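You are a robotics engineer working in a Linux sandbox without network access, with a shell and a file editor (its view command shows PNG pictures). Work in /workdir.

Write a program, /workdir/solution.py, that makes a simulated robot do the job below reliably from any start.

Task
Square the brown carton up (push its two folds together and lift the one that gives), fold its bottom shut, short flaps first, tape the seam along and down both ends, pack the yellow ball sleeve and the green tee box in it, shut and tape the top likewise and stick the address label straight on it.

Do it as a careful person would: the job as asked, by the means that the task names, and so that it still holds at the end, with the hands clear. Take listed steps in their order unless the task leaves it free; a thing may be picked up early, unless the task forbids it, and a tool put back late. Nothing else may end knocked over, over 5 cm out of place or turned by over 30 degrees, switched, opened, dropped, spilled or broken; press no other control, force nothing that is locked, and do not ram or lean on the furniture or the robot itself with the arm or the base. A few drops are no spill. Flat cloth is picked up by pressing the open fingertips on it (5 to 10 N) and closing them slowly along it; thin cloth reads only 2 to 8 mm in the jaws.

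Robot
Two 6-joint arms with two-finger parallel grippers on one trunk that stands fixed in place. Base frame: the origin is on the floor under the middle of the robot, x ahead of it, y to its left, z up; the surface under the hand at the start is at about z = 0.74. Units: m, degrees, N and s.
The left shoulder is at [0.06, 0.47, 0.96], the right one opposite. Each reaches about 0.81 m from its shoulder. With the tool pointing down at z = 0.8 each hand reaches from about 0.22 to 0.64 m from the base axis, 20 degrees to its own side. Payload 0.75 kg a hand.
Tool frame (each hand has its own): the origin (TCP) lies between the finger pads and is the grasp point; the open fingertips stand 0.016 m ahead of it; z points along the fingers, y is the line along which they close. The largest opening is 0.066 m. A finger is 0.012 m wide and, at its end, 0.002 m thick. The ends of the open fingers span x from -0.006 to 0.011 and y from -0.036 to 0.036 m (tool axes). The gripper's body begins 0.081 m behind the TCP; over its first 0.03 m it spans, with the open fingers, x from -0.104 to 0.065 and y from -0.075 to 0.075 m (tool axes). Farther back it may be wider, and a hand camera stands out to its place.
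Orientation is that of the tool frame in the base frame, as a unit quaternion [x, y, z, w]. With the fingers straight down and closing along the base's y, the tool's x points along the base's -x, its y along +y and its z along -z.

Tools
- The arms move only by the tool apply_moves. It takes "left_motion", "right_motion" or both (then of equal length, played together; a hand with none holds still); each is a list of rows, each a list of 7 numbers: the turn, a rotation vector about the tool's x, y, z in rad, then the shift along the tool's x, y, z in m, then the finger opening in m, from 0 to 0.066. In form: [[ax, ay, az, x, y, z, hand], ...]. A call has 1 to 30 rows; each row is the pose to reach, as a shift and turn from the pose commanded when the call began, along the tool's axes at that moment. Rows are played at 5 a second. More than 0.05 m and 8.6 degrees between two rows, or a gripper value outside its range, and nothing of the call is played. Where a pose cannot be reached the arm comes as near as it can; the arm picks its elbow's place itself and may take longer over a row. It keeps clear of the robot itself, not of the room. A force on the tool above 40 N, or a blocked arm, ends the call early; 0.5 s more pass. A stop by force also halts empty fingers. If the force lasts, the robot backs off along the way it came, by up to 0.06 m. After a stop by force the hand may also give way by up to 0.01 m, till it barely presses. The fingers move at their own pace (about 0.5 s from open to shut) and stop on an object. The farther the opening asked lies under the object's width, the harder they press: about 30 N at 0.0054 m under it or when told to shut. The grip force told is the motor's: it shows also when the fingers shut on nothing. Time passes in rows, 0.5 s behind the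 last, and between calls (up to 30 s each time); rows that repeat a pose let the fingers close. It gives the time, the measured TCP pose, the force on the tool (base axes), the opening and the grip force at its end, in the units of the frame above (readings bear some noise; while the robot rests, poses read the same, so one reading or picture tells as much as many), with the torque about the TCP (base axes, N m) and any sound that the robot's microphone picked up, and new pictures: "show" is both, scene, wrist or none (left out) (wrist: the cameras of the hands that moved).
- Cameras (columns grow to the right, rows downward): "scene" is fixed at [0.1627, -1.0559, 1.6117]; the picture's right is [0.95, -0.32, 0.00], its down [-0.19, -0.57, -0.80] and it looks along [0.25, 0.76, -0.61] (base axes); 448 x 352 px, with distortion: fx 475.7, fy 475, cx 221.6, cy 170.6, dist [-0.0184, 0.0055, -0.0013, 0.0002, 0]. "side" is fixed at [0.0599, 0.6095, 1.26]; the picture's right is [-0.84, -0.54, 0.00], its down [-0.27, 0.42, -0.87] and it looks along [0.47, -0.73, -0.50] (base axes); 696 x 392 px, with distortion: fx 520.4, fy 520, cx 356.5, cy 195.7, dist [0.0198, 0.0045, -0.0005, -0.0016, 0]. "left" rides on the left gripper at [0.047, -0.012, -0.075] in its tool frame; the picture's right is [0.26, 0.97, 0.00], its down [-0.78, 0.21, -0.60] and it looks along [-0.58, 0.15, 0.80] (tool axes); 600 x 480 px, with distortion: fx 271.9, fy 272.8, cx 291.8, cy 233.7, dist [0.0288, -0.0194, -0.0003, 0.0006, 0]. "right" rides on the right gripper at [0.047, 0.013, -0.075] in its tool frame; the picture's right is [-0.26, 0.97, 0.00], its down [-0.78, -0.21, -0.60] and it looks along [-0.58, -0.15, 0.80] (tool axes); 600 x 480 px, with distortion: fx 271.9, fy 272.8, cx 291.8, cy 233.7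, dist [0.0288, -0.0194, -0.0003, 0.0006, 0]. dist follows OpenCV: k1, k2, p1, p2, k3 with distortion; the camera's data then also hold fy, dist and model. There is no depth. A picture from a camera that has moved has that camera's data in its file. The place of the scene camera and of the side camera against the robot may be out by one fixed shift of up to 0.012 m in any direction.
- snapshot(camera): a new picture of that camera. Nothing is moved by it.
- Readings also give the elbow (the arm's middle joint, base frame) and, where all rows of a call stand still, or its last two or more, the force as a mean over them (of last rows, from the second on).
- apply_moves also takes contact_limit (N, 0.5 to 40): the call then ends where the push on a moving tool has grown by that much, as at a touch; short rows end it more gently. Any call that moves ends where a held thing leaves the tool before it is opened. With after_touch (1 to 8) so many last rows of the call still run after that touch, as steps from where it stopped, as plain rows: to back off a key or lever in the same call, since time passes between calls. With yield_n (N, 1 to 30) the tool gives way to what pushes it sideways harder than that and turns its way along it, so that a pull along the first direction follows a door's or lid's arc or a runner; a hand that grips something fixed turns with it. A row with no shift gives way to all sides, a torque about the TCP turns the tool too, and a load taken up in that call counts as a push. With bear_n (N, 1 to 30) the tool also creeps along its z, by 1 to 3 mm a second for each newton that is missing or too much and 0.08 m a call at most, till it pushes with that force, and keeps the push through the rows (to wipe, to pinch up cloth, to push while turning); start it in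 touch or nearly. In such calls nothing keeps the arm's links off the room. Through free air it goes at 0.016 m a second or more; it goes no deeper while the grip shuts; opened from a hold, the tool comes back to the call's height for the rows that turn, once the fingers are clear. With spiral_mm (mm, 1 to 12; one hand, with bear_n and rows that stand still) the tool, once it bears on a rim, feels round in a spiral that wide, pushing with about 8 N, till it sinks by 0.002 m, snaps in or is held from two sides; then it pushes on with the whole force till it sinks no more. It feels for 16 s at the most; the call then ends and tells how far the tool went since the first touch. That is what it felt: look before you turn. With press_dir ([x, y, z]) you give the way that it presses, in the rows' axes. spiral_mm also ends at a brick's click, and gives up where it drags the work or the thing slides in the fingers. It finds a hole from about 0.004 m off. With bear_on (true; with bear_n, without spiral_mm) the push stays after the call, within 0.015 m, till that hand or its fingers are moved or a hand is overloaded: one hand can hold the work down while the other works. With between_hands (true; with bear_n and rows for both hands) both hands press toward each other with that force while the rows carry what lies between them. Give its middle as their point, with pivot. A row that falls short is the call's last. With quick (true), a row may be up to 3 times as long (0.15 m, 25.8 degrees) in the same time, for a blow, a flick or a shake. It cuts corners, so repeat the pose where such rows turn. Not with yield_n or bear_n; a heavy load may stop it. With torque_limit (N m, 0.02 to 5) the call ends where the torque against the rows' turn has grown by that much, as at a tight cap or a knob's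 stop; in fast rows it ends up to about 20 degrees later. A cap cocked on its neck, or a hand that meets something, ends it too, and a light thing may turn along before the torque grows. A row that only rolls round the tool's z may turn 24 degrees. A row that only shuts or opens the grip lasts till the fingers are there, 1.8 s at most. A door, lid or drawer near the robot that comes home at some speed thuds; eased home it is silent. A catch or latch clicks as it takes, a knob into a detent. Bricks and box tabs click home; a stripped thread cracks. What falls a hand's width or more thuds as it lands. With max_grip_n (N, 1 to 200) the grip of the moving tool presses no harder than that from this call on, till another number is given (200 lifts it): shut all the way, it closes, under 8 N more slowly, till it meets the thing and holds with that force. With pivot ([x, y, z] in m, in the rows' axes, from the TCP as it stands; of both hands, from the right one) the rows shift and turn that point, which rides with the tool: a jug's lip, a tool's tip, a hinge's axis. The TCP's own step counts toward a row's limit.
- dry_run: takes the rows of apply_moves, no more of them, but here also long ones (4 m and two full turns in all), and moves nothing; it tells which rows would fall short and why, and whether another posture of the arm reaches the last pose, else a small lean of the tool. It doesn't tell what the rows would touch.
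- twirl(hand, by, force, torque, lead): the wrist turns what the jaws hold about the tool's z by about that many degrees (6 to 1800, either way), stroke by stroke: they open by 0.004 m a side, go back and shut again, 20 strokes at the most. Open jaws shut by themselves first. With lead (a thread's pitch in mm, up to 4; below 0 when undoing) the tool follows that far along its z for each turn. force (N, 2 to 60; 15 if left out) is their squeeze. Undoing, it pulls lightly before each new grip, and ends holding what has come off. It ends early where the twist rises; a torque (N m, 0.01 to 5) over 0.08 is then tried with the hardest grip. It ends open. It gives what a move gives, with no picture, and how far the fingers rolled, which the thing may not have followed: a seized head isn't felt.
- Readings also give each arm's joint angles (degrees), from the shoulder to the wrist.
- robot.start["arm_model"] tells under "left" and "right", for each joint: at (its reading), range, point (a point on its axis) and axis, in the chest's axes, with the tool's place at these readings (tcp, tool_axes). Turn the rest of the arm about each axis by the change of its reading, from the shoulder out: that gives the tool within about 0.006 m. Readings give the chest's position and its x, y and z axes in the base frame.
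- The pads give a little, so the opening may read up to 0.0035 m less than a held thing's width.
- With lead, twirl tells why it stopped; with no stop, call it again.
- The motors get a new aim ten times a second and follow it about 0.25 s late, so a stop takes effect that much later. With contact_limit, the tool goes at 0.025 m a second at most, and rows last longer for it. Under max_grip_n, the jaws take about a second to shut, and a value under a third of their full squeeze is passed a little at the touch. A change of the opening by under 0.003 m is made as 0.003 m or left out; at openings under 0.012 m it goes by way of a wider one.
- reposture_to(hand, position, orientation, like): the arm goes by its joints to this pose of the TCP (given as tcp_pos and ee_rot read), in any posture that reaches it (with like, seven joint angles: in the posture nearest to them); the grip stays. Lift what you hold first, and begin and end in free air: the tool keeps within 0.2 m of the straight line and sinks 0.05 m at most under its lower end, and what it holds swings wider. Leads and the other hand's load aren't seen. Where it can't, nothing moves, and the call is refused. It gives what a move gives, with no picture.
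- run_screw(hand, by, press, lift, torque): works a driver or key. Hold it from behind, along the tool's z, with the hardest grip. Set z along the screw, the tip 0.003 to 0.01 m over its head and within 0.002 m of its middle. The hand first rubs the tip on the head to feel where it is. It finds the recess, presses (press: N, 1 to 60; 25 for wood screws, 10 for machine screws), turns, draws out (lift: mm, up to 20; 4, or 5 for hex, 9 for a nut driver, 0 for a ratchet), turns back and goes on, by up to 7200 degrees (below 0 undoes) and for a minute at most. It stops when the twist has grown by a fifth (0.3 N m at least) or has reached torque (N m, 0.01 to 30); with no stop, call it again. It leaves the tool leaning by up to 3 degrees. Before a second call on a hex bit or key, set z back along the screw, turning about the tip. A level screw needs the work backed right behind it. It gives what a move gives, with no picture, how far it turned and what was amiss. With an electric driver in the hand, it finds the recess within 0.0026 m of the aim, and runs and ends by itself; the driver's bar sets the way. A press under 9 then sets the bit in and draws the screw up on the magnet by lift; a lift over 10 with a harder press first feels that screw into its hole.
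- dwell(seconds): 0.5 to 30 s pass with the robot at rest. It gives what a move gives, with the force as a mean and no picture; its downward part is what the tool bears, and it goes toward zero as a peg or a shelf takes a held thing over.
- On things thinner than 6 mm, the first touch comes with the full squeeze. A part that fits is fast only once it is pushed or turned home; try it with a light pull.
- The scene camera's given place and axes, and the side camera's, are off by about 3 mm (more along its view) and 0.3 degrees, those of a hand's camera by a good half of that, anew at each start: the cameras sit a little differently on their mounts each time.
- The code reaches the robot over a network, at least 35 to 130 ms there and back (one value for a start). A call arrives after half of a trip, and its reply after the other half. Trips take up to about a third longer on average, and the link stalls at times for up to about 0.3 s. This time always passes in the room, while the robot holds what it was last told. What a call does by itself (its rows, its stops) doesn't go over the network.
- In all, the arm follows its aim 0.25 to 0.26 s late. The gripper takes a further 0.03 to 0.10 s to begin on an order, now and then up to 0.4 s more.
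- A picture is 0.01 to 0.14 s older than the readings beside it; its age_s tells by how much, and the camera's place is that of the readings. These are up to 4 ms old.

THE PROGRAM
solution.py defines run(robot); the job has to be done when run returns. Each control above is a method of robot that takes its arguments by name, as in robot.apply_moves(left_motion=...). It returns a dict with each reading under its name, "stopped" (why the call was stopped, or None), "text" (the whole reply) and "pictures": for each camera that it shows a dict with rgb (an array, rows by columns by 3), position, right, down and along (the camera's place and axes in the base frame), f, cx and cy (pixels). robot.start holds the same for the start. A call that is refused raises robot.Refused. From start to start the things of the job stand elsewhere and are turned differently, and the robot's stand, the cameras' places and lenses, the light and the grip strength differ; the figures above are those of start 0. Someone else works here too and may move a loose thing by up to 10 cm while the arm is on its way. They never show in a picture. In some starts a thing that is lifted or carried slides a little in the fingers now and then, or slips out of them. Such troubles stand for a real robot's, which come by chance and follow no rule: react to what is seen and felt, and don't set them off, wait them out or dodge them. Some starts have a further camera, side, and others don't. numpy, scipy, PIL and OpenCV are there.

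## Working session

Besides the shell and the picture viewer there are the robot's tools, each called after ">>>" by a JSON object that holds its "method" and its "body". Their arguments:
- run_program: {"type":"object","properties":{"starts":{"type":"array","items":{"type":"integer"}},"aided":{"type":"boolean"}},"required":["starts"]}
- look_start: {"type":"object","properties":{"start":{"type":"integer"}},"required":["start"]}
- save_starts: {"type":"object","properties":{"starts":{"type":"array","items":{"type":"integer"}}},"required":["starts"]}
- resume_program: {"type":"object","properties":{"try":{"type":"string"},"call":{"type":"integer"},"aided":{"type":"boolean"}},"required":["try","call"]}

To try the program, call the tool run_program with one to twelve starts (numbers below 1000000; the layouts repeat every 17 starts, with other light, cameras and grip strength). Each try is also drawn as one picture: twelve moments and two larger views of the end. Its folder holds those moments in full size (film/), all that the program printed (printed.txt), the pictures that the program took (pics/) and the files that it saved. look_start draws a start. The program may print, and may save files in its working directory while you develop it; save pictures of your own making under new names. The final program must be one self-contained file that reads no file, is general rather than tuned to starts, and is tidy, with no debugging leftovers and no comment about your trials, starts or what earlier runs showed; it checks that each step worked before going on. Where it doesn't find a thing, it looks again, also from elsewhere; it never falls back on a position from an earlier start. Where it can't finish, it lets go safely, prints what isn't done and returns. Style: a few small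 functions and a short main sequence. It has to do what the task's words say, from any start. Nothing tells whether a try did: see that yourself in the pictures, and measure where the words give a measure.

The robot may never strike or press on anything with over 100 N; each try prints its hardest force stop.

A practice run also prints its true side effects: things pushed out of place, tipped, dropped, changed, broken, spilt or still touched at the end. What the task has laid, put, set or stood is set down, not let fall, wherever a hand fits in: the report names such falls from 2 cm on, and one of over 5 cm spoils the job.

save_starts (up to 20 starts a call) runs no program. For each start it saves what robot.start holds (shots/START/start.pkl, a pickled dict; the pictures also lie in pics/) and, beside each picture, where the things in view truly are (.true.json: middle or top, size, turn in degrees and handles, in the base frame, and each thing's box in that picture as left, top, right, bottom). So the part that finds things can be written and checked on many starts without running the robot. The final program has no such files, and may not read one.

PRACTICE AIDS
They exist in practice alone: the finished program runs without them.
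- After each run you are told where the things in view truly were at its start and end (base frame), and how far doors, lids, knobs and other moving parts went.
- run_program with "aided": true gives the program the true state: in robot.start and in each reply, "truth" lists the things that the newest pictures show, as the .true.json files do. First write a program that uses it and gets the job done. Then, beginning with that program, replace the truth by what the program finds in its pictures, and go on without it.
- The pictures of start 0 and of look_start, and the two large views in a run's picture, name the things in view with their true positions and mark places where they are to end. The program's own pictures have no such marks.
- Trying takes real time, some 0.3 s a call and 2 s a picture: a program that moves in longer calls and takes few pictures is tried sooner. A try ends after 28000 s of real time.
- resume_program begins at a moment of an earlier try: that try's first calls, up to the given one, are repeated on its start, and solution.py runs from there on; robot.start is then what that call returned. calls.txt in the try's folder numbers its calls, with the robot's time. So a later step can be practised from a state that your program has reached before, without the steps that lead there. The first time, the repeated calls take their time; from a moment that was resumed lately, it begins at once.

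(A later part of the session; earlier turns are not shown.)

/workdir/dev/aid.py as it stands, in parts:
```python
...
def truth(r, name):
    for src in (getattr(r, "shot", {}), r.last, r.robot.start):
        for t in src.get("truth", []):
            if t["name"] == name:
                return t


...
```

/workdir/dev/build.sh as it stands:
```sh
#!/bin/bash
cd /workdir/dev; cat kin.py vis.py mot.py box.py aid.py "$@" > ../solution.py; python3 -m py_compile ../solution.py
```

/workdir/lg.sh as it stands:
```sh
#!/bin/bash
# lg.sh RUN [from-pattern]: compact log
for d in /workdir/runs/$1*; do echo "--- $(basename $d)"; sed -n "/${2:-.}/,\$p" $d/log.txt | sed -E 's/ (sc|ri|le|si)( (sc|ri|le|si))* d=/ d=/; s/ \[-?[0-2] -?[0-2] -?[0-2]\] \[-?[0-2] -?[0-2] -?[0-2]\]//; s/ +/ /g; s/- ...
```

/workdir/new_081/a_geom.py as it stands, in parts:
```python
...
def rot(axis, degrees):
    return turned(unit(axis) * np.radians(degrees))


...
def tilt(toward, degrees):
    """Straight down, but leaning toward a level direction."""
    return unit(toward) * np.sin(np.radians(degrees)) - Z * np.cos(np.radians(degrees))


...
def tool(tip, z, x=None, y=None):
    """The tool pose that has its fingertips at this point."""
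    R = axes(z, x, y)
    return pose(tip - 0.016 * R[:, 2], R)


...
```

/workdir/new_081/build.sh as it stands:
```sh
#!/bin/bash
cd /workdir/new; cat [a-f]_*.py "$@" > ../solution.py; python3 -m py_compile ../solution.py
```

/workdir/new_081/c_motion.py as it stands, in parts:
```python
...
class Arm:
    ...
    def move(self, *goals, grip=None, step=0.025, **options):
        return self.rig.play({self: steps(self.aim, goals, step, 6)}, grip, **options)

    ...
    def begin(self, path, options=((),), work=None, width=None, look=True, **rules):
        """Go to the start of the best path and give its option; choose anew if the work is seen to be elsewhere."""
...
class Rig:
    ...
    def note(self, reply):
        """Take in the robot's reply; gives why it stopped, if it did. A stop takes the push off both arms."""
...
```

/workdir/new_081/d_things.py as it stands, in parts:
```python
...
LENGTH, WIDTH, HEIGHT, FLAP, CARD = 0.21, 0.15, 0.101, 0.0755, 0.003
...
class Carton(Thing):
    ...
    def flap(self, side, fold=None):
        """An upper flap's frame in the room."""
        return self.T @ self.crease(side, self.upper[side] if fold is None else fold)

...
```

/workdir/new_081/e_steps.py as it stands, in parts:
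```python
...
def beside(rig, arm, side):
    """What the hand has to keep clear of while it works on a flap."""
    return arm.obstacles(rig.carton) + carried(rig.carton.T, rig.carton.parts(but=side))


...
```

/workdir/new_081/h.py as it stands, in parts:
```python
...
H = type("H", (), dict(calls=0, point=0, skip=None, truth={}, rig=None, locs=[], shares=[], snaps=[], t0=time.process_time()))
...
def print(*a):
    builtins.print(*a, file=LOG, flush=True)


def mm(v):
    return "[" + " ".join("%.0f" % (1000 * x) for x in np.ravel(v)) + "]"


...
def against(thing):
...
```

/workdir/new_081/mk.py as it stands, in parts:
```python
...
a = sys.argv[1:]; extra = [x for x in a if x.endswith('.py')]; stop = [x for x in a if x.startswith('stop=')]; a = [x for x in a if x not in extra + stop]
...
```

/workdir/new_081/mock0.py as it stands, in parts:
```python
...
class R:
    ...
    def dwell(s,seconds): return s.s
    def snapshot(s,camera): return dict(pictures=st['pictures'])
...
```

```bash
cd /workdir && for s in 18 24 28 31 21 29 25 27 20; do ./lg.sh 081_start$s "== 7" | grep -v " cost " | head -16 | cut -c1-170; done
```

```text
--- 081_start18
== 7 shut_right #263 t=386 cpu=86
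 #272 see shut_right/crease_short 0.8 d=5 [360 -43] 90 sk 77 [-2 4 2 0] err [-1 1 0] 0 w76
 #275 grasp r shut_right/crease_short w=2.6 f=21
 #286 see shut_right/hold 0.84 d=7 [362 -40] 89 sk 79 [-2 14 1 -2] err [-1 -1 0] 0 w78 b 0 14 0 -2
 #289 grasp l shut_right/hold w=2.6 f=20
 #300 see shut_right/push_short 0.79 0.59 0.74 d=4 [360 -38] 90 sk 78 [ 0 14 -5 0] err [-1 1 0] 0 w78 b -1 14 -4 -2
 #312 STOP shut_right/pinch_short stopped in row 2 (right hand): the held thing left the tool; the commanded pose is now the measured one
== 8 shut_left #315 t=464 cpu=92
 #324 see shut_left/hold 0.78 0.78 d=20 [354 -28] 90 sk 83 [-2 90 -6 -3] err [-2 5 0] 1 w87 b -1 108 -5 -1
 #331 see shut_left/hold 0.84 d=6 [355 -27] 89 sk 86 [-1 90 -8 -3] err [-1 3 0] 0 w87 b -1 108 -5 -1
 #334 grasp r shut_left/hold w=2.6 f=20
 #346 see shut_left/push_short 0.82 d=6 [358 -38] 90 sk 88 [-2 90 -5 -3] err [-2 1 -1] 0 w87 b -1 104 -4 -1
 #360 see shut_left/bend_long 0.81 d=10 [359 -43] 89 sk 87 [94 90 0 -2] err [-2 1 0] 1 w87 b 94 92 -1 -1
 #363 grasp r shut_left/bend_long w=2.6 f=20
== 9 shut_long #370 t=538 cpu=97
--- 081_start24
== 7 shut_right #258 t=355 cpu=80
 #266 see shut_right/crease_short 0.93 d=4 [410 -42] 89 sk 80 err [-2 -1 0] 0 w80
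 #269 grasp r shut_right/crease_short w=2.7 f=20
 #279 see shut_right/hold 0.93 d=6 [410 -40] 89 sk 80 [ 0 15 -1 -1] err [-2 -3 0] 0 w80 b 0 12 0 -2
 #282 grasp l shut_right/hold w=2.3 f=20
 #293 see shut_right/push_short 0.91 d=9 [409 -39] 90 sk 80 [ 1 15 -9 0] err [-1 0 0] 0 w80 b 0 12 -4 -1
 #304 STOP shut_right/pinch_short stopped in row 3 (right hand): the held thing left the tool; the commanded pose is now the measured one
 #305 STOP shut_right/pinch_short stopped in row 2 (right hand): the held thing left the tool; the commanded pose is now the measured one
== 8 shut_left #308 t=423 cpu=84
 #317 see shut_left/hold 0.9 d=22 [409 -31] 90 sk 88 [ 2 90 -10 0] err [-1 -2 -1] 1 w87 b 0 106 -4 -1
 #323 see shut_left/hold 0.91 d=1 [409 -30] 89 sk 88 [ 2 90 -10 0] err [-1 -2 -1] 0 w87 b 0 106 -4 -1
 #326 grasp r shut_left/hold w=2.7 f=20
 #337 see shut_left/push_short 0.9 d=5 [412 -41] 89 sk 88 [ 1 90 -7 -1] err [-2 -2 -1] -1 w87 b -1 106 -4 -1
 #351 see shut_left/bend_long 0.85 d=8 [-1 -1 3] [1 1 0] [415 -46] 89 sk 87 [93 90 -5 -2] err [-2 -2 0] 0 w87 b 94 91 -1 -1
 #354 grasp r shut_left/bend_long w=2.7 f=21
--- 081_start28
== 7 shut_right #259 t=381 cpu=80
 #268 see shut_right/crease_short 0.95 d=6 [411 -43] 90 sk 78 err [-2 -3 0] 0 w78
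 #271 grasp r shut_right/crease_short w=2.5 f=20
 #282 see shut_right/hold 0.96 d=8 [412 -42] 89 sk 79 [-1 15 0 -1] err [-3 -2 0] 0 w79 b 0 14 0 -2
 #285 grasp l shut_right/hold w=2.5 f=20
 #296 see shut_right/push_short 0.94 d=5 [410 -40] 90 sk 79 [ 1 16 -6 1] err [-2 -2 -1] 0 w79 b 0 14 -4 -1
== 8 shut_left #312 t=455 cpu=84
 #321 see shut_left/hold 0.92 d=18 [413 -31] 90 sk 85 [ 1 90 -9 1] err [-2 -3 0] 0 w84 b 0 38 -4 -1
 #327 see shut_left/hold 0.94 d=1 [413 -31] 90 sk 85 [ 1 90 -9 1] err [-1 -3 0] 0 w84 b 0 38 -4 -1
 #330 grasp r shut_left/hold w=2.8 f=20
 #342 see shut_left/push_short 0.9 d=5 [413 -39] 90 sk 85 [ 0 90 -6 1] err [-2 -1 -1] 0 w84 b -1 38 -4 -2
 #356 see shut_left/bend_long 0.88 d=5 [413 -41] 89 sk 87 [90 90 -4 -2] err [-2 -1 0] 0 w87 b 94 38 -1 -1 t 1 0 4 1
 #359 grasp r shut_left/bend_long w=2.5 f=20
 #360 STOP shut_left/bend_long stopped in row 16 (right hand): the arm was blocked; the commanded pose is now the measured one
Beginning a step anew, as a move ended early (stopped in row 16 (right hand): the arm was blocked; the commanded pose is now the measured one).
--- 081_start31
== 7 shut_right #313 t=410 cpu=92
 #321 see shut_right/crease_short 0.91 d=4 [409 -43] 90 sk 79 err [2 -3 0] 0 w79
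 #324 grasp r shut_right/crease_short w=2.4 f=25
 #334 see shut_right/hold 0.98 d=5 [410 -40] 90 sk 79 [-1 14 0 -1] err [1 -2 0] 0 w79 b 0 12 0 -1
 #337 grasp l shut_right/hold w=2.4 f=25
 #348 see shut_right/push_short 0.95 d=6 [409 -39] 91 sk 79 [-1 14 -6 -1] err [2 -3 -1] 1 w79 b -1 12 -4 -1
== 8 shut_left #364 t=480 cpu=96
 #373 see shut_left/hold 0.75 0.75 d=24 [416 -27] 91 sk 84 [ -3 90 -12 0] err [4 -2 -1] 0 w86 b -1 18 -3 -1
 #380 see shut_left/hold 0.79 0.75 d=4 [417 -25] 91 sk 85 [ -4 90 -14 1] err [6 0 -1] 0 w86 b -1 18 -3 -1
 #383 grasp r shut_left/hold w=3.4 f=22
 #395 see shut_left/push_short 0.89 d=8 [406 -41] 90 sk 82 [-3 90 -4 -2] err [1 -2 -2] 0 w81 b -2 19 -5 -1
 #408 see shut_left/bend_long 0.83 d=25 [412 -43] 96 sk 87 [95 91 -2 -1] err [2 -4 0] 0 w87 b 94 18 -2 -1 t 1 0 4 0
 #414 see shut_left/bend_long 0.89 d=4 [413 -43] 97 sk 87 [96 93 -3 1] err [4 -3 0] 1 w87 b 94 18 -2 -1 t 1 0 4 0
 #417 grasp r shut_left/bend_long w=2.4 f=25
 #419 move/play right hand out of reach, approached as far as the arm can: row 1 (row 1: the arm can't take that pose from this posture; short by 0.0 m and 4.0 degree
--- 081_start21
== 7 shut_right #280 t=389 cpu=90
 #288 see shut_right/crease_short 0.93 d=5 [409 -42] 89 sk 78 err [7 3 0] -1 w77
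 #291 grasp r shut_right/crease_short w=2.6 f=24
 #302 see shut_right/hold 0.93 d=9 [410 -42] 89 sk 79 [-4 14 1 -2] err [7 1 0] 0 w78 b 0 11 0 -2
 #305 grasp l shut_right/hold w=2.6 f=24
 #316 see shut_right/push_short 0.9 d=7 [408 -39] 90 sk 78 [-2 14 -7 -5] err [8 4 0] 0 w78 b 0 11 -4 -2
== 8 shut_left #333 t=458 cpu=93
 #341 see shut_left/hold 0.83 d=21 [412 -31] 90 sk 86 [ 1 90 -11 -4] err [9 0 -1] 0 w84 b 0 12 -4 -1
 #348 see shut_left/hold 0.85 d=2 [413 -30] 90 sk 86 [ 1 90 -12 -3] err [10 0 -1] 0 w84 b 0 12 -4 -1
 #351 grasp r shut_left/hold w=3.1 f=24
 #362 see shut_left/push_short 0.95 d=6 [409 -39] 90 sk 84 [ 1 90 -5 -3] err [7 2 0] 0 w83 b -2 14 -5 -1
 #375 see shut_left/bend_long 0.28 0.63 0.76 0.77 d=100 [380 -117] 98 sk 69 [90 89 -4 -4] err [7 2 -2] 0 w69 b 4 9 0 -2
 #382 see shut_left/bend_long 0.79 0.79 d=10 [374 -111] 97 sk 70 [90 89 -1 -2] err [8 5 0] 0 w72 b 4 9 0 0
 #385 grasp r shut_left/bend_long w=2.6 f=24
 #386 STOP shut_left/bend_long stopped in row 14 (right hand): the arm was blocked; the commanded pose is now the measured one
--- 081_start29
== 7 shut_right #292 t=409 cpu=95
 #301 see shut_right/crease_short 0.96 d=3 [410 -42] 90 sk 80 err [2 1 0] 0 w81
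 #304 grasp r shut_right/crease_short w=2.5 f=20
 #314 see shut_right/hold 0.97 d=6 [411 -40] 89 sk 81 [-2 15 2 -1] err [1 1 0] 0 w81 b 0 14 1 -2
 #317 grasp l shut_right/hold w=2.5 f=21
 #328 see shut_right/push_short 0.88 d=5 [411 -39] 91 sk 82 [ 0 14 -6 -1] err [3 -1 0] 1 w81 b -1 14 -4 -1
== 8 shut_left #344 t=483 cpu=99
 #353 see shut_left/hold 0.89 d=10 [409 -31] 90 sk 83 [ 0 90 -7 -1] err [2 3 -1] 0 w84 b -1 22 -5 -1
 #356 grasp r shut_left/hold w=2.9 f=20
 #369 see shut_left/push_short 0.86 d=8 [412 -37] 90 sk 82 [-2 90 -7 2] err [4 4 -2] 0 w84 b -2 22 -4 -1
 #382 see shut_left/bend_long 0.27 0.79 0.28 0.79 d=104 [413 -127] 84 sk 78 [90 90 -2 -3] err [2 2 0] 0 w80 b 1 35 0 -5
 #390 see shut_left/bend_long 0.79 0.79 d=4 [414 -127] 84 sk 79 [91 89 0 -4] err [3 2 0] 0 w81 b 1 22 0 -1
 #393 grasp r shut_left/bend_long w=2.5 f=20
 #394 STOP shut_left/bend_long stopped in row 13 (right hand): the arm was blocked; the commanded pose is now the measured one
Beginning a step anew, as a move ended early (stopped in row 13 (right hand): the arm was blocked; the commanded pose is now the measured one).
--- 081_start25
== 7 shut_right #263 t=381 cpu=90
 #272 see shut_right/crease_short 0.95 d=7 [411 -42] 90 sk 75 err [3 2 0] 0 w76
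 #275 grasp r shut_right/crease_short w=2.5 f=20
 #286 see shut_right/hold 0.95 d=9 [414 -40] 89 sk 77 [ 0 12 0 -1] err [2 -1 0] 0 w77 b 0 11 0 -1
 #289 grasp l shut_right/hold w=2.5 f=20
 #300 see shut_right/push_short 0.88 d=6 [412 -38] 91 sk 77 [ 2 11 -7 1] err [4 -1 0] 1 w77 b 0 11 -3 -1
== 8 shut_left #315 t=455 cpu=94
 #324 see shut_left/hold 0.91 d=15 [412 -30] 90 sk 82 [ 1 90 -8 0] err [4 -1 -1] 0 w81 b -1 2 -4 -1
 #330 see shut_left/hold 0.9 d=1 [411 -30] 90 sk 82 [ 0 90 -9 0] err [4 0 -1] 0 w81 b -1 2 -4 -1
 #333 grasp r shut_left/hold w=2.5 f=21
 #345 see shut_left/push_short 0.91 d=5 [1 0 -3] [0 0 0] [412 -38] 89 sk 83 [-1 90 -8 1] err [4 1 -1] -1 w81 b -1 1 -4 -1
 #359 see shut_left/bend_long 0.17 0.79 0.79 d=98 [368 -97] 95 sk 68 [90 89 -2 1] err [3 1 0] 0 w67
 #366 see shut_left/bend_long 0.79 0.79 d=3 [368 -97] 95 sk 67 [90 88 0 1] err [3 2 0] 0 w67
 #369 grasp r shut_left/bend_long w=2.5 f=20
 #370 STOP shut_left/bend_long stopped in row 16 (right hand): the arm was blocked; the commanded pose is now the measured one
--- 081_start27
== 7 shut_right #262 t=357 cpu=89
 #270 see shut_right/crease_short 0.95 d=5 [411 -42] 90 sk 78 [ 0 4 1 -1] err [3 1 0] 0 w78
 #273 grasp r shut_right/crease_short w=2.6 f=20
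 #284 see shut_right/hold 0.95 d=8 [2 -1 -3] [-1 -1 -1] [412 -37] 89 sk 78 [-1 15 1 0] err [4 2 0] 0 w78 b 0 11 1 -2
 #287 grasp l shut_right/hold w=2.4 f=20
 #298 see shut_right/push_short 0.82 d=5 [412 -39] 91 sk 77 [ 1 15 -6 1] err [5 0 0] 1 w78 b 0 11 -3 -1
== 8 shut_left #313 t=427 cpu=93
 #322 see shut_left/hold 0.78 0.84 d=20 [412 -21] 89 sk 79 [ 1 90 -8 1] err [7 17 -1] -1 w86 b 0 11 -4 -1
 #328 see shut_left/hold 0.84 d=9 [412 -26] 90 sk 82 [ 0 90 -9 2] err [7 9 -1] 0 w86 b 0 11 -4 -1
 #331 grasp r shut_left/hold w=2.6 f=20
 #343 see shut_left/push_short 0.93 d=7 [410 -44] 89 sk 83 [-1 90 -6 3] err [4 3 0] -1 w84 b -1 10 -4 -1
 #357 see shut_left/bend_long 0.21 0.72 0.71 d=113 [359 -115] 95 sk 66 [90 90 -5 7] err [5 2 4] 0 w66 b 1 7 0 -1
 #363 see shut_left/bend_long 0.71 0.71 d=4 [358 -116] 96 sk 65 [90 90 -4 5] err [3 1 4] 1 w66 b 1 7 0 -1
 #366 grasp r shut_left/bend_long w=2.8 f=21
 #367 STOP shut_left/bend_long stopped in row 17 (right hand): the force on the tool passed its limit at 43 N (the readings are from after th
--- 081_start20
== 7 shut_right #382 t=472 cpu=103
 #390 see shut_right/crease_short 0.93 d=9 [410 -44] 90 sk 75 err [1 0 0] 0 w75
 #393 grasp r shut_right/crease_short w=2.5 f=20
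 #404 see shut_right/hold 0.97 d=10 [410 -42] 89 sk 76 [ 0 12 1 -1] err [0 0 0] 0 w76 b 0 10 0 -1
 #407 grasp l shut_right/hold w=2.5 f=21
 #418 see shut_right/push_short 0.87 d=5 [411 -38] 91 sk 76 [ 0 12 -6 -1] err [2 -3 0] 1 w76 b -2 10 -3 -1
== 8 shut_left #433 t=541 cpu=107
 #442 see shut_left/hold 0.89 d=17 [0 2 -2] [0 -1 -3] [410 -28] 90 sk 81 [ 1 90 -7 -1] err [2 1 -1] 0 w82 b -1 11 -4 -1
 #448 see shut_left/hold 0.96 d=5 [0 -1 0] [-1 1 -3] [410 -26] 90 sk 83 [ 0 90 -7 -1] err [2 0 -1] 0 w82 b -1 11 -4 -1
 #451 grasp r shut_left/hold w=2.5 f=20
 #464 see shut_left/push_short 0.87 d=10 [407 -34] 90 sk 81 [-1 90 -5 -2] err [1 3 -4] 0 w82 b -2 9 -4 -1
 #469 REFUSED reposture_to it found no way there; nothing moved
 #470 REFUSED reposture_to it found no way there; nothing moved
 #480 see shut_left/bend_long 0.18 0.7 0.69 0.62 d=97 [386 -106] 87 sk 69 [ 90 90 -4 -10] err [0 7 -10] 0 w71 b 2 21 0 -5
 #486 LOST shut_left/bend_long [0.26, 0.1, 0.26, 0.07] sc ri le si err [-10 46 -26] 7 w70 b -2 15 0 -4 t 0 0 0 3
```

```bash
cd /workdir && for s in 078_start13 079_start0 079_start15 079_start4 079_start9 079_start16 079_start5; do ./lg.sh $s "== . shut_right" | grep -v " grasp " | head -10 | cut -c1-170; done; ls runs/081_start25 runs/081_start25/film; ls runs | wc -l
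```

```text
--- 078_start13
--- 079_start0
== 7 shut_right #292 t=375 cpu=71
 #301 see shut_right/crease_short 0.95 d=13 [418 -75] 90 sk 78 err [6 3 0] 0 w78
 r shut_right/crease_short cost -1.43 [0.035, -30.0, 1.0, 42.0] [ 53 9 90 -34 70 70]
 #315 see shut_right/hold 0.94 d=7 [419 -74] 89 sk 78 [-1 15 0 -2] err [4 4 0] 0 w78 b 0 14 1 -2
 l shut_right/hold cost 0.07 [30, 1] [ 49 15 81 21 63 -51]
 #329 see shut_right/push_short 0.96 d=7 [410 -65] 90 sk 77 [-2 15 -2 -1] err [4 4 -1] 0 w78 b -2 14 0 -1
 r shut_right/push_short cost 0.16 [15, 15, 1] [ 32 9 94 16 80 -144]
 r shut_right/pinch_short cost 0.21 [0.04, 20.0, -1.0] [ 47 20 77 -23 75 62]
== 8 shut_left #344 t=446 cpu=74
--- 079_start15
== 7 shut_right #316 t=424 cpu=77
 #324 see shut_right/crease_short 0.91 d=6 [460 -53] 89 sk 79 err [6 0 0] -1 w79
 r shut_right/crease_short cost -1.02 [0.035, -30.0, 1.0, 36.0] [ 48 17 78 -26 71 64]
 #338 see shut_right/hold 0.97 d=8 [461 -49] 90 sk 79 [ 1 11 0 -1] err [6 -2 0] 0 w79 b 0 11 0 -2
 l shut_right/hold cost 0.08 [30, 1] [ 41 17 78 28 68 -57]
 #353 see shut_right/push_short 0.98 d=4 [461 -48] 90 sk 79 [ 0 11 -1 -1] err [6 -1 -1] 0 w78 b 0 11 0 -1
 r shut_right/push_short cost 0.16 [15, 15, 1] [ 29 19 79 22 84 -145]
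 r shut_right/pinch_short cost 0.20 [0.04, 20.0, -1.0] [ 43 30 61 -16 78 55]
== 8 shut_left #368 t=497 cpu=81
--- 079_start4
== 7 shut_right #325 t=444 cpu=83
 #334 see shut_right/crease_short 0.93 d=5 [409 -42] 90 sk 77 err [7 1 0] 0 w78
 r shut_right/crease_short cost -1.19 [0.035, -30.0, 1.0, 36.0] [ 54 13 84 -29 73 70]
 #347 see shut_right/hold 0.95 d=8 [409 -39] 89 sk 78 [ 0 13 0 -2] err [7 2 0] 0 w78 b 0 11 0 -2
 l shut_right/hold cost 0.08 [30, 1] [ 45 8 91 26 64 -53]
 #362 see shut_right/push_short 0.96 d=6 [409 -37] 89 sk 77 [-1 13 0 -2] err [7 3 0] 0 w78 b -1 11 0 -1
 r shut_right/push_short cost 0.17 [15, 15, 1] [ 35 12 90 21 80 -142]
 r shut_right/pinch_short cost 0.25 [0.04, 20.0, -1.0] [ 48 24 71 -19 78 62]
== 8 shut_left #377 t=518 cpu=87
--- 079_start9
== 7 shut_right #369 t=467 cpu=83
 #377 see shut_right/crease_short 0.87 d=6 [361 -41] 89 sk 79 [0 4 1 0] err [4 2 0] -1 w78
 r shut_right/crease_short cost -1.36 [0.035, -30.0, 1.0, 42.0] [ 60 8 92 -30 73 80]
 #385 REFUSED reposture_to it found no way there; nothing moved
 #394 see shut_right/hold 0.89 d=7 [363 -39] 88 sk 80 [ 2 14 0 -1] err [3 -1 0] 0 w80 b 0 14 0 -2
 l shut_right/hold cost 0.08 [30, 1] [ 50 3 97 27 59 -45]
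 #408 see shut_right/push_short 0.94 d=3 [361 -38] 90 sk 80 [ 2 15 -1 0] err [3 0 -1] 0 w80 b -1 14 0 -1
 r shut_right/push_short cost 0.16 [15, 15, 1] [ 39 5 99 21 76 -136]
 r shut_right/pinch_short cost 0.21 [0.04, 20.0, -1.0] [ 53 17 81 -19 74 70]
--- 079_start16
== 7 shut_right #324 t=438 cpu=80
 #332 see shut_right/crease_short 0.9 d=7 [400 -44] 90 sk 78 [1 3 1 0] err [4 0 0] 0 w77
 r shut_right/crease_short cost -1.23 [0.035, -30.0, 1.0, 42.0] [ 55 12 86 -27 72 76]
 #346 see shut_right/hold 0.95 d=8 [401 -41] 88 sk 81 [-1 14 -1 -2] err [4 -2 0] -1 w79 b 0 14 0 -2
 l shut_right/hold cost 0.09 [30, 1] [ 47 7 91 25 61 -50]
 #361 see shut_right/push_short 0.96 d=5 [400 -40] 89 sk 79 [ 0 15 -3 -2] err [4 0 0] -1 w79 b 0 14 0 -1
 r shut_right/push_short cost 0.16 [15, 15, 1] [ 34 11 90 23 80 -138]
 r shut_right/pinch_short cost 0.17 [0.04, 20.0, -1.0] [ 48 22 74 -16 76 67]
== 8 shut_left #377 t=508 cpu=83
--- 079_start5
runs/081_start25:
calls.txt
film
film.png
locs.pkl
log.txt
pics
printed.txt
solution.py
state01.bin
state02.bin
state03.bin
state04.bin
state05.bin
state06.bin
state07.bin
state08.bin

runs/081_start25/film:
00_0s.png
01_70s.png
02_119s.png
03_278s.png
04_449s.png
05_532s.png
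06_605s.png
07_666s.png
08_764s.png
09_842s.png
10_874s.png
11_895s.png
115
```

```bash
cd /workdir && sed -n 120,208p new/h.py; cat new/mk.py
```

```text
        H.shares, H.snaps, H.used, before, blob = [], [], "", [a.chain.base[:3, 3] for a in rig.arms], dump(rig, (things, k))
        try:
            d = _locate(rig, *things, **k)
        except Failed:
            print("  #%d LOST %s %s" % (H.calls, where(), things[0].name), H.shares, H.used, against(things[0])); raise
        finally:
            H.locs.append((H.calls, list(H.snaps), blob, dict(H.truth), {a: b for a, b in rig.last.items() if a not in ("pictures", "truth")})); pickle.dump(H.locs, open("locs.pkl", "wb"))
        c = things[0]
        print("  #%d see %s %s" % (H.calls, where(), c.name), *H.shares, H.used + "d=%.0f" % (d * 1000), *[mm(a.chain.base[:3, 3] - b) for a, b in zip(rig.arms, before)],
              "%s %.0f" % (mm(c.T[:2, 3]), bearing(c.T[:3, 0])), "sk %.0f %s" % (c.skew, str(c.upper.round().astype(int)) * bool(np.abs(c.upper).max() > 3 and c.upper.min() < 90)) if c.name == "carton" else "", *[against(t) for t in things])
        return d

    def _c(arm, *a, **k):
        H.chosen = _choose(arm, *a, **k)
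        if H.chosen[0] > 1.7 and sys._getframe(1).f_code.co_name == "begin" and sys._getframe(3).f_code.co_name != "watch": why(arm, *a, **k)
        return H.chosen

    def _b(arm, *a, **k):
        if H.skip is not None: return
        try: return _begin(arm, *a, **k)
        finally:
            c = H.chosen
            if sys._getframe(1).f_code.co_name != "watch" and (VERBOSE or c[0] > 1.1 + 0.7 * ("fill/pack" in where())): print("  %s %s cost %.2f" % (arm.side[0], where(), c[0]), c[1] if c[1] is None else np.round(c[1], 3).tolist(), c[2] is not None and np.degrees(c[2]).round().astype(int))

    def _p(arm, force, T):
        off = _press(arm, force, T)
        if not MOCK: print("  #%d press %s %s" % (H.calls, arm.side[0], where()), mm(off), np.round(H.rig.last[arm.side + "_wrist_force"]))
        return off

    def _s(rig, colour, points):
        v = _shows(rig, colour, points); print("  #%d shows %s %.2f" % (H.calls, where(), v)); return v

    def _g(arm, *a):
        try: _grasp(arm, *a)
        finally:
            if not MOCK: print("  #%d grasp %s %s w=%.1f f=%.0f" % (H.calls, arm.side[0], where(("take_flap",)), arm.width * 1000, H.rig.last[arm.side + "_grip_force"]))

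    _play = Rig.play
    Rig.play = lambda rig, *a, **k: None if H.skip is not None else _play(rig, *a, **k)
    globals().update(attempt=_a, refine=_r)
    Arm.choose, Arm.begin, Arm.press, Arm.grasp = _c, _b, _p, _g
    if not MOCK: Rig.locate, Rig.redder = _l, _s


def patch(rig):
    pass


RESUME, STOP, MOCK, VERBOSE = None, None, False, True


def run(robot):
    traced(); first = 0
    if RESUME:
        H.objs, (H.skip, H.calls, first, H.point) = restore(RESUME)
        rig = H.rig = H.objs["rig"]; rig.robot = Proxy(robot)
    else:
        rig = H.rig = Rig(Proxy(robot))
    try:
        for a in rig.arms: a.taken = getattr(a, "taken", None)
        if not RESUME:
            find_things(rig)
            for t in H.truth.values(): t["call"] = H.calls
            print("edges %.3f %.3f" % (rig.near_edge, rig.left_end), "clutter", [mm(corners([b])[[0, -1]]) for b in rig.furniture[2:]], H.shares)
            for t in rig.things: print("  ", t.name, mm(t.T[:3, 3]), "%.0f" % bearing(t.T[:3, 0]), against(t)[:22])
        for H.job in range(first, len(JOB)):
            H.job_point, (what, step) = H.point, JOB[H.job]
            if not isinstance(step, partial): checkpoint(what); step(rig, rig.carton)
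            else: attempt(*step.args, rig, rig.carton)
            if H.job == 0: print("places", mm(rig.bench[:2, 3]), mm(rig.packing_place[:2, 3]), mm(rig.squaring_place[:2, 3]), "%.0f" % bearing(rig.squaring_place[:3, 0]), *["%s %.0f" % (mm(t.T[:2, 3]), bearing(t.T[:3, 0])) for t in (rig.sleeve, rig.tees)])
        print("DONE #%d t=%.0f cpu=%.0f" % (H.calls, rig.last["time"], time.process_time() - H.t0))
    except KeyboardInterrupt:
        pass
    except Exception:
        print("FAILED #%d" % H.calls, "".join(traceback.format_exc().splitlines(True)[-1 if sys.exc_info()[0] is Failed else -7:]))
    if not MOCK:
        for c in rig.cameras: rig.robot.snapshot(camera=c.name)
        print("end", flaps())


def why(arm, path, options=((),), work=None, boxes=None, **k):
    """What is in the way of each option."""
    rig = arm.rig; other = rig.arms[arm.side == "left"]
    named = [(t.name, t.boxes()) for t in rig.things if t is not arm.held] + [("furniture%d" % i, [b]) for i, b in enumerate(rig.furniture)] + [("other", other.body(other.goal) + other.front(other.goal))]
    ways = sorted([(c, i, o, qs) for i, o in enumerate(options) for c, qs in arm.chain.postures(path(*o))], key=lambda w: w[:2])
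    print("   why: %d of %d options have postures" % (len({w[1] for w in ways}), len(list(options))))
    for c, i, o, qs in ways[:2]:
        body, front = [b for q in qs for b in arm.body(q)], [b for q in qs for b in arm.front(q)]
        print("   why: %.2f" % c, np.round(o, 3).tolist(), *["%s %s %.0f" % (part, n, 1000 * g) for part, bs in (("body", body), ("front", front)) for n, b in named if (g := gap(bs, b)) < 0.012])
"""mk.py [run_dir point] [stop=N] [extra.py ...]: builds solution.py with the harness, resuming at a checkpoint."""
import sys, subprocess, base64, re, glob
a = sys.argv[1:]; extra = [x for x in a if x.endswith('.py')]; stop = [x for x in a if x.startswith('stop=')]; a = [x for x in a if x not in extra + stop]
tail = ''
if a:
    d = glob.glob(f'/workdir/runs/{a[0]}*')[0]
    tail += 'RESUME = base64.b64decode(%r)\n' % base64.b64encode(open(f'{d}/state{int(a[1]):02d}.bin', 'rb').read()).decode()
    print(d.replace('/workdir/', ''), [l for l in open(d + '/log.txt') if l.startswith(f'== {a[1]} ')])
if stop: tail += f'STOP = {stop[0][5:]}\n'
open('/tmp/tail.py', 'w').write(tail)
subprocess.run(['/workdir/new/build.sh', 'h.py', *extra, '/tmp/tail.py'])
```

```bash
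cd /workdir && sed -n '286,316p' runs/081_start25/calls.txt | cut -c1-200; ls runs/081_start25/pics | sed -n '95,130p'; cat mont.py
```

```text
286 408.1 s snapshot
287 409.8 s apply_moves
288 411.6 s apply_moves
289 414.3 s apply_moves
290 415.6 s apply_moves
291 416.8 s apply_moves
292 418.6 s reposture_to
293 420.3 s reposture_to
294 422.0 s reposture_to
295 423.6 s reposture_to
296 424.7 s dwell
297 424.8 s snapshot
298 424.9 s snapshot
299 425.1 s snapshot
300 425.2 s snapshot
301 426.8 s apply_moves
302 427.8 s apply_moves
303 434.2 s apply_moves
304 437.4 s apply_moves
305 439.2 s apply_moves
306 440.9 s reposture_to
307 442.5 s reposture_to
308 444.0 s reposture_to
309 445.8 s reposture_to
310 449.0 s apply_moves
311 450.2 s apply_moves
312 451.2 s apply_moves
313 452.4 s apply_moves
314 454.0 s apply_moves
315 455.1 s dwell
316 456.3 s apply_moves
193_scene.json
193_scene.png
194_right.json
194_right.png
195_left.json
195_left.png
196_side.json
196_side.png
203_scene.json
203_scene.png
204_right.json
204_right.png
205_left.json
205_left.png
206_side.json
206_side.png
212_scene.json
212_scene.png
213_right.json
213_right.png
214_left.json
214_left.png
215_side.json
215_side.png
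221_scene.json
221_scene.png
222_right.json
222_right.png
223_left.json
223_left.png
224_side.json
224_side.png
248_scene.json
248_scene.png
249_right.json
249_right.png
import sys, cv2, numpy as np
def mont(files, out, cols=4, scale=1.0):
    ims=[cv2.imread(f) for f in files]
    ims=[cv2.resize(i,None,fx=scale,fy=scale,interpolation=cv2.INTER_CUBIC if scale>1 else cv2.INTER_AREA) for i in ims]
    h=max(i.shape[0] for i in ims); w=max(i.shape[1] for i in ims)
    rows=(len(ims)+cols-1)//cols
    M=np.zeros((rows*h,cols*w,3),np.uint8)
    for k,i in enumerate(ims):
        r,c=divmod(k,cols)
        M[r*h:r*h+i.shape[0],c*w:c*w+i.shape[1]]=i
        cv2.putText(M,'/'.join(files[k].split('/')[-3:])[-30:],(c*w+3,r*h+14),0,0.45,(0,0,255),1)
    cv2.imwrite(out,M)
if __name__=='__main__':
    mont(sys.argv[4:],sys.argv[1],int(sys.argv[2]),float(sys.argv[3]))
```

View /workdir/runs/081_start25/film/04_449s.png

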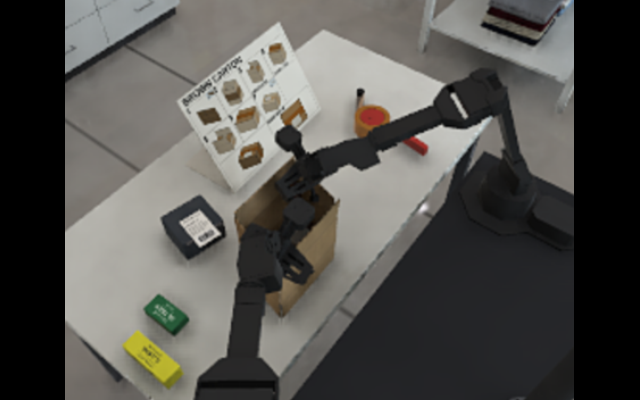

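```bash
cd /workdir/new && cat > /tmp/x.py <<'E'

def peek(rig, tag, cams=("side", "scene")):
    rig.note(rig.robot.dwell(seconds=0.5))
    for c in rig.cameras:
        if c.name in cams: rig.robot.snapshot(camera=c.name)
    t = H.truth["brown carton"]
    print("  #%d peek" % H.calls, tag, against(rig.carton), "tilt", t["tilt"], "F", np.round(rig.last["left_wrist_force"]), np.round(rig.last["right_wrist_force"]), "lag", *[mm((a.tcp - a.aim)[:3, 3]) for a in rig.arms], "w %.1f" % (1000 * rig.left.width))
E
cp /tmp/x.py peek.py; cat > /tmp/x.py <<'E'

def push_short(rig, carton, side, to):
    arm, near = rig.arms[side], 1 - 2 * side

    def pushing(option, folds, off=0.0):
        sway, lean, k = option
        tips = [rot(X, -a) @ [0.042 * near, -CARD - 0.002 - off, 0.056] for a in folds]
        return [carton.flap(side, 0) @ tool(tip, rot(Y, sway) @ tilt(Y, lean), x=k * X) for tip in tips]

    def path(*option):
        return pushing(option, [carton.upper[side]], 0.045) + pushing(option, np.linspace(carton.upper[side], to, 5))

    option = arm.begin(path, product(range(-30, 31, 15), (15, 30), (1, -1)), carton, 0.0, boxes=beside(rig, arm, side))
    arm.move(*pushing(option, [carton.upper[side]], 0.008))
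    folds = np.linspace(carton.upper[side], to, 28)
    peek(rig, "0")
    for k in range(0, 28, 4):
        arm.move(*pushing(option, folds[k:k + 4]), step=0.005)
        peek(rig, "%.0f" % folds[k + 3])
    raise KeyboardInterrupt
E
python3 mk.py 081_start25 7 peek.py /tmp/x.py; cat build.sh
```

```text
runs/081_start25 ['== 7 shut_right carton #263 t=381 cpu=90\n']
#!/bin/bash
cd /workdir/new; cat [a-f]_*.py "$@" > ../solution.py; python3 -m py_compile ../solution.py
```

>>> {"method": "resume_program", "body": {"try": "runs/081_start25", "call": 263, "aided": true}}

```text
start 25: the program ran to its end; ended at 450 s after 75 calls; force stops 0; side effects: mail carton right is still touched; mail carton right bottom is still touched; mail carton front bottom is still touched; picture: runs/082_start25/film.png
truly, at the start (base frame, m): brown carton middle [0.4, -0.173, 0.742], turned -71.0 degrees; yellow ball sleeve middle [0.339, 0.072, 0.763], turned 125.0 degrees; brown carton inside top [0.358, -0.188, 0.818], turned -71.0 degrees; green tee box middle [0.491, 0.137, 0.755], turned -112.0 degrees; address label middle [0.624, 0.046, 0.815], turned -103.0 degrees; brown carton left bottom flap middle [0.31, -0.173, 0.748], turned to 0.0 degrees (shut 90.0, open 0.0); brown carton left wall middle [0.39, -0.145, 0.748], turned to 2.0 degrees (shut 90.0, open 0.0); brown carton front bottom flap middle [0.316, -0.203, 0.742], turned to 0.0 degrees (shut 90.0, open 0.0); brown carton back bottom flap middle [0.365, -0.344, 0.751], turned to 0.0 degrees (shut 90.0, open 0.0); brown carton back wall middle [0.449, -0.315, 0.751], turned to 178.0 degrees (shut 90.0, open 0.0); brown carton left top flap middle [0.47, -0.117, 0.748], turned to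 0.0 degrees (shut 90.0, open 0.0); brown carton front top flap middle [0.484, -0.144, 0.742], turned to 0.0 degrees (shut 90.0, open 0.0); brown carton right bottom flap middle [0.379, -0.371, 0.744], turned to -0.0 degrees (shut 90.0, open 0.0); brown carton right wall middle [0.459, -0.344, 0.744], turned to 2.0 degrees (shut 90.0, open 0.0); brown carton back top flap middle [0.533, -0.286, 0.751], turned to 0.0 degrees (shut 90.0, open 0.0); brown carton right top flap middle [0.539, -0.316, 0.744], turned to -0.0 degrees (shut 90.0, open 0.0)
truly, at the end (base frame, m): brown carton middle [0.335, -0.019, 0.866], turned -88.0 degrees; yellow ball sleeve middle [0.488, 0.34, 0.763], turned -180.0 degrees; brown carton inside top [0.412, -0.017, 0.911], turned -88.0 degrees; green tee box middle [0.548, 0.246, 0.755], turned 1.0 degrees; address label middle [0.624, 0.046, 0.815], turned -103.0 degrees; brown carton right bottom flap middle [0.396, -0.074, 0.951], turned to 10.4 degrees (shut 90.0, open 0.0); brown carton right wall middle [0.401, -0.079, 0.866], turned to 125.9 degrees (shut 90.0, open 0.0); brown carton front bottom flap middle [0.332, -0.019, 0.955], turned to -4.5 degrees (shut 90.0, open 0.0); brown carton left bottom flap middle [0.392, 0.134, 0.951], turned to -0.4 degrees (shut 90.0, open 0.0); brown carton back bottom flap middle [0.458, 0.073, 0.955], turned to -1.4 degrees (shut 90.0, open 0.0); brown carton right top flap middle [0.401, -0.079, 0.782], turned to 0.0 degrees (shut 90.0, open 0.0); brown carton left wall middle [0.392, 0.133, 0.866], turned to 125.9 degrees (shut 90.0, open 0.0); brown carton back wall middle [0.457, 0.073, 0.866], turned to 54.1 degrees (shut 90.0, open 0.0); brown carton front top flap middle [0.336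, -0.019, 0.778], turned to 1.9 degrees (shut 90.0, open 0.0); brown carton left top flap middle [0.392, 0.133, 0.782], turned to -0.0 degrees (shut 90.0, open 0.0); brown carton back top flap middle [0.457, 0.073, 0.778], turned to 0.6 degrees (shut 90.0, open 0.0)
truly, parts that move: brown carton left bottom flap turns from 90 (shut) to 0 (open) degrees: 0 at the start, -0.4 to 0 on the way, -0.4 at the end; brown carton left wall turns from 90 (shut) to 0 (open) degrees: 2 at the start, 2 to 133.9 on the way, 125.9 at the end; brown carton front bottom flap turns from 90 (shut) to 0 (open) degrees: 0 at the start, -7 to 0.2 on the way, -4.5 at the end; brown carton back bottom flap turns from 90 (shut) to 0 (open) degrees: 0 at the start, -4.5 to 0.2 on the way, -1.4 at the end; brown carton back wall turns from 90 (shut) to 0 (open) degrees: 178 at the start, 46.1 to 178 on the way, 54.1 at the end; brown carton left top flap turns from 90 (shut) to 0 (open) degrees: 0 at the start, 0 to 0 on the way, -0 at the end; brown carton front top flap turns from 90 (shut) to 0 (open) degrees: 0 at the start, 0 to 2.2 on the way, 1.9 at the end; brown carton right bottom flap turns from 90 (shut) to 0 (open) degrees: -0 at the start, -0 to 18.9 on the way, 10.4 at the end
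```

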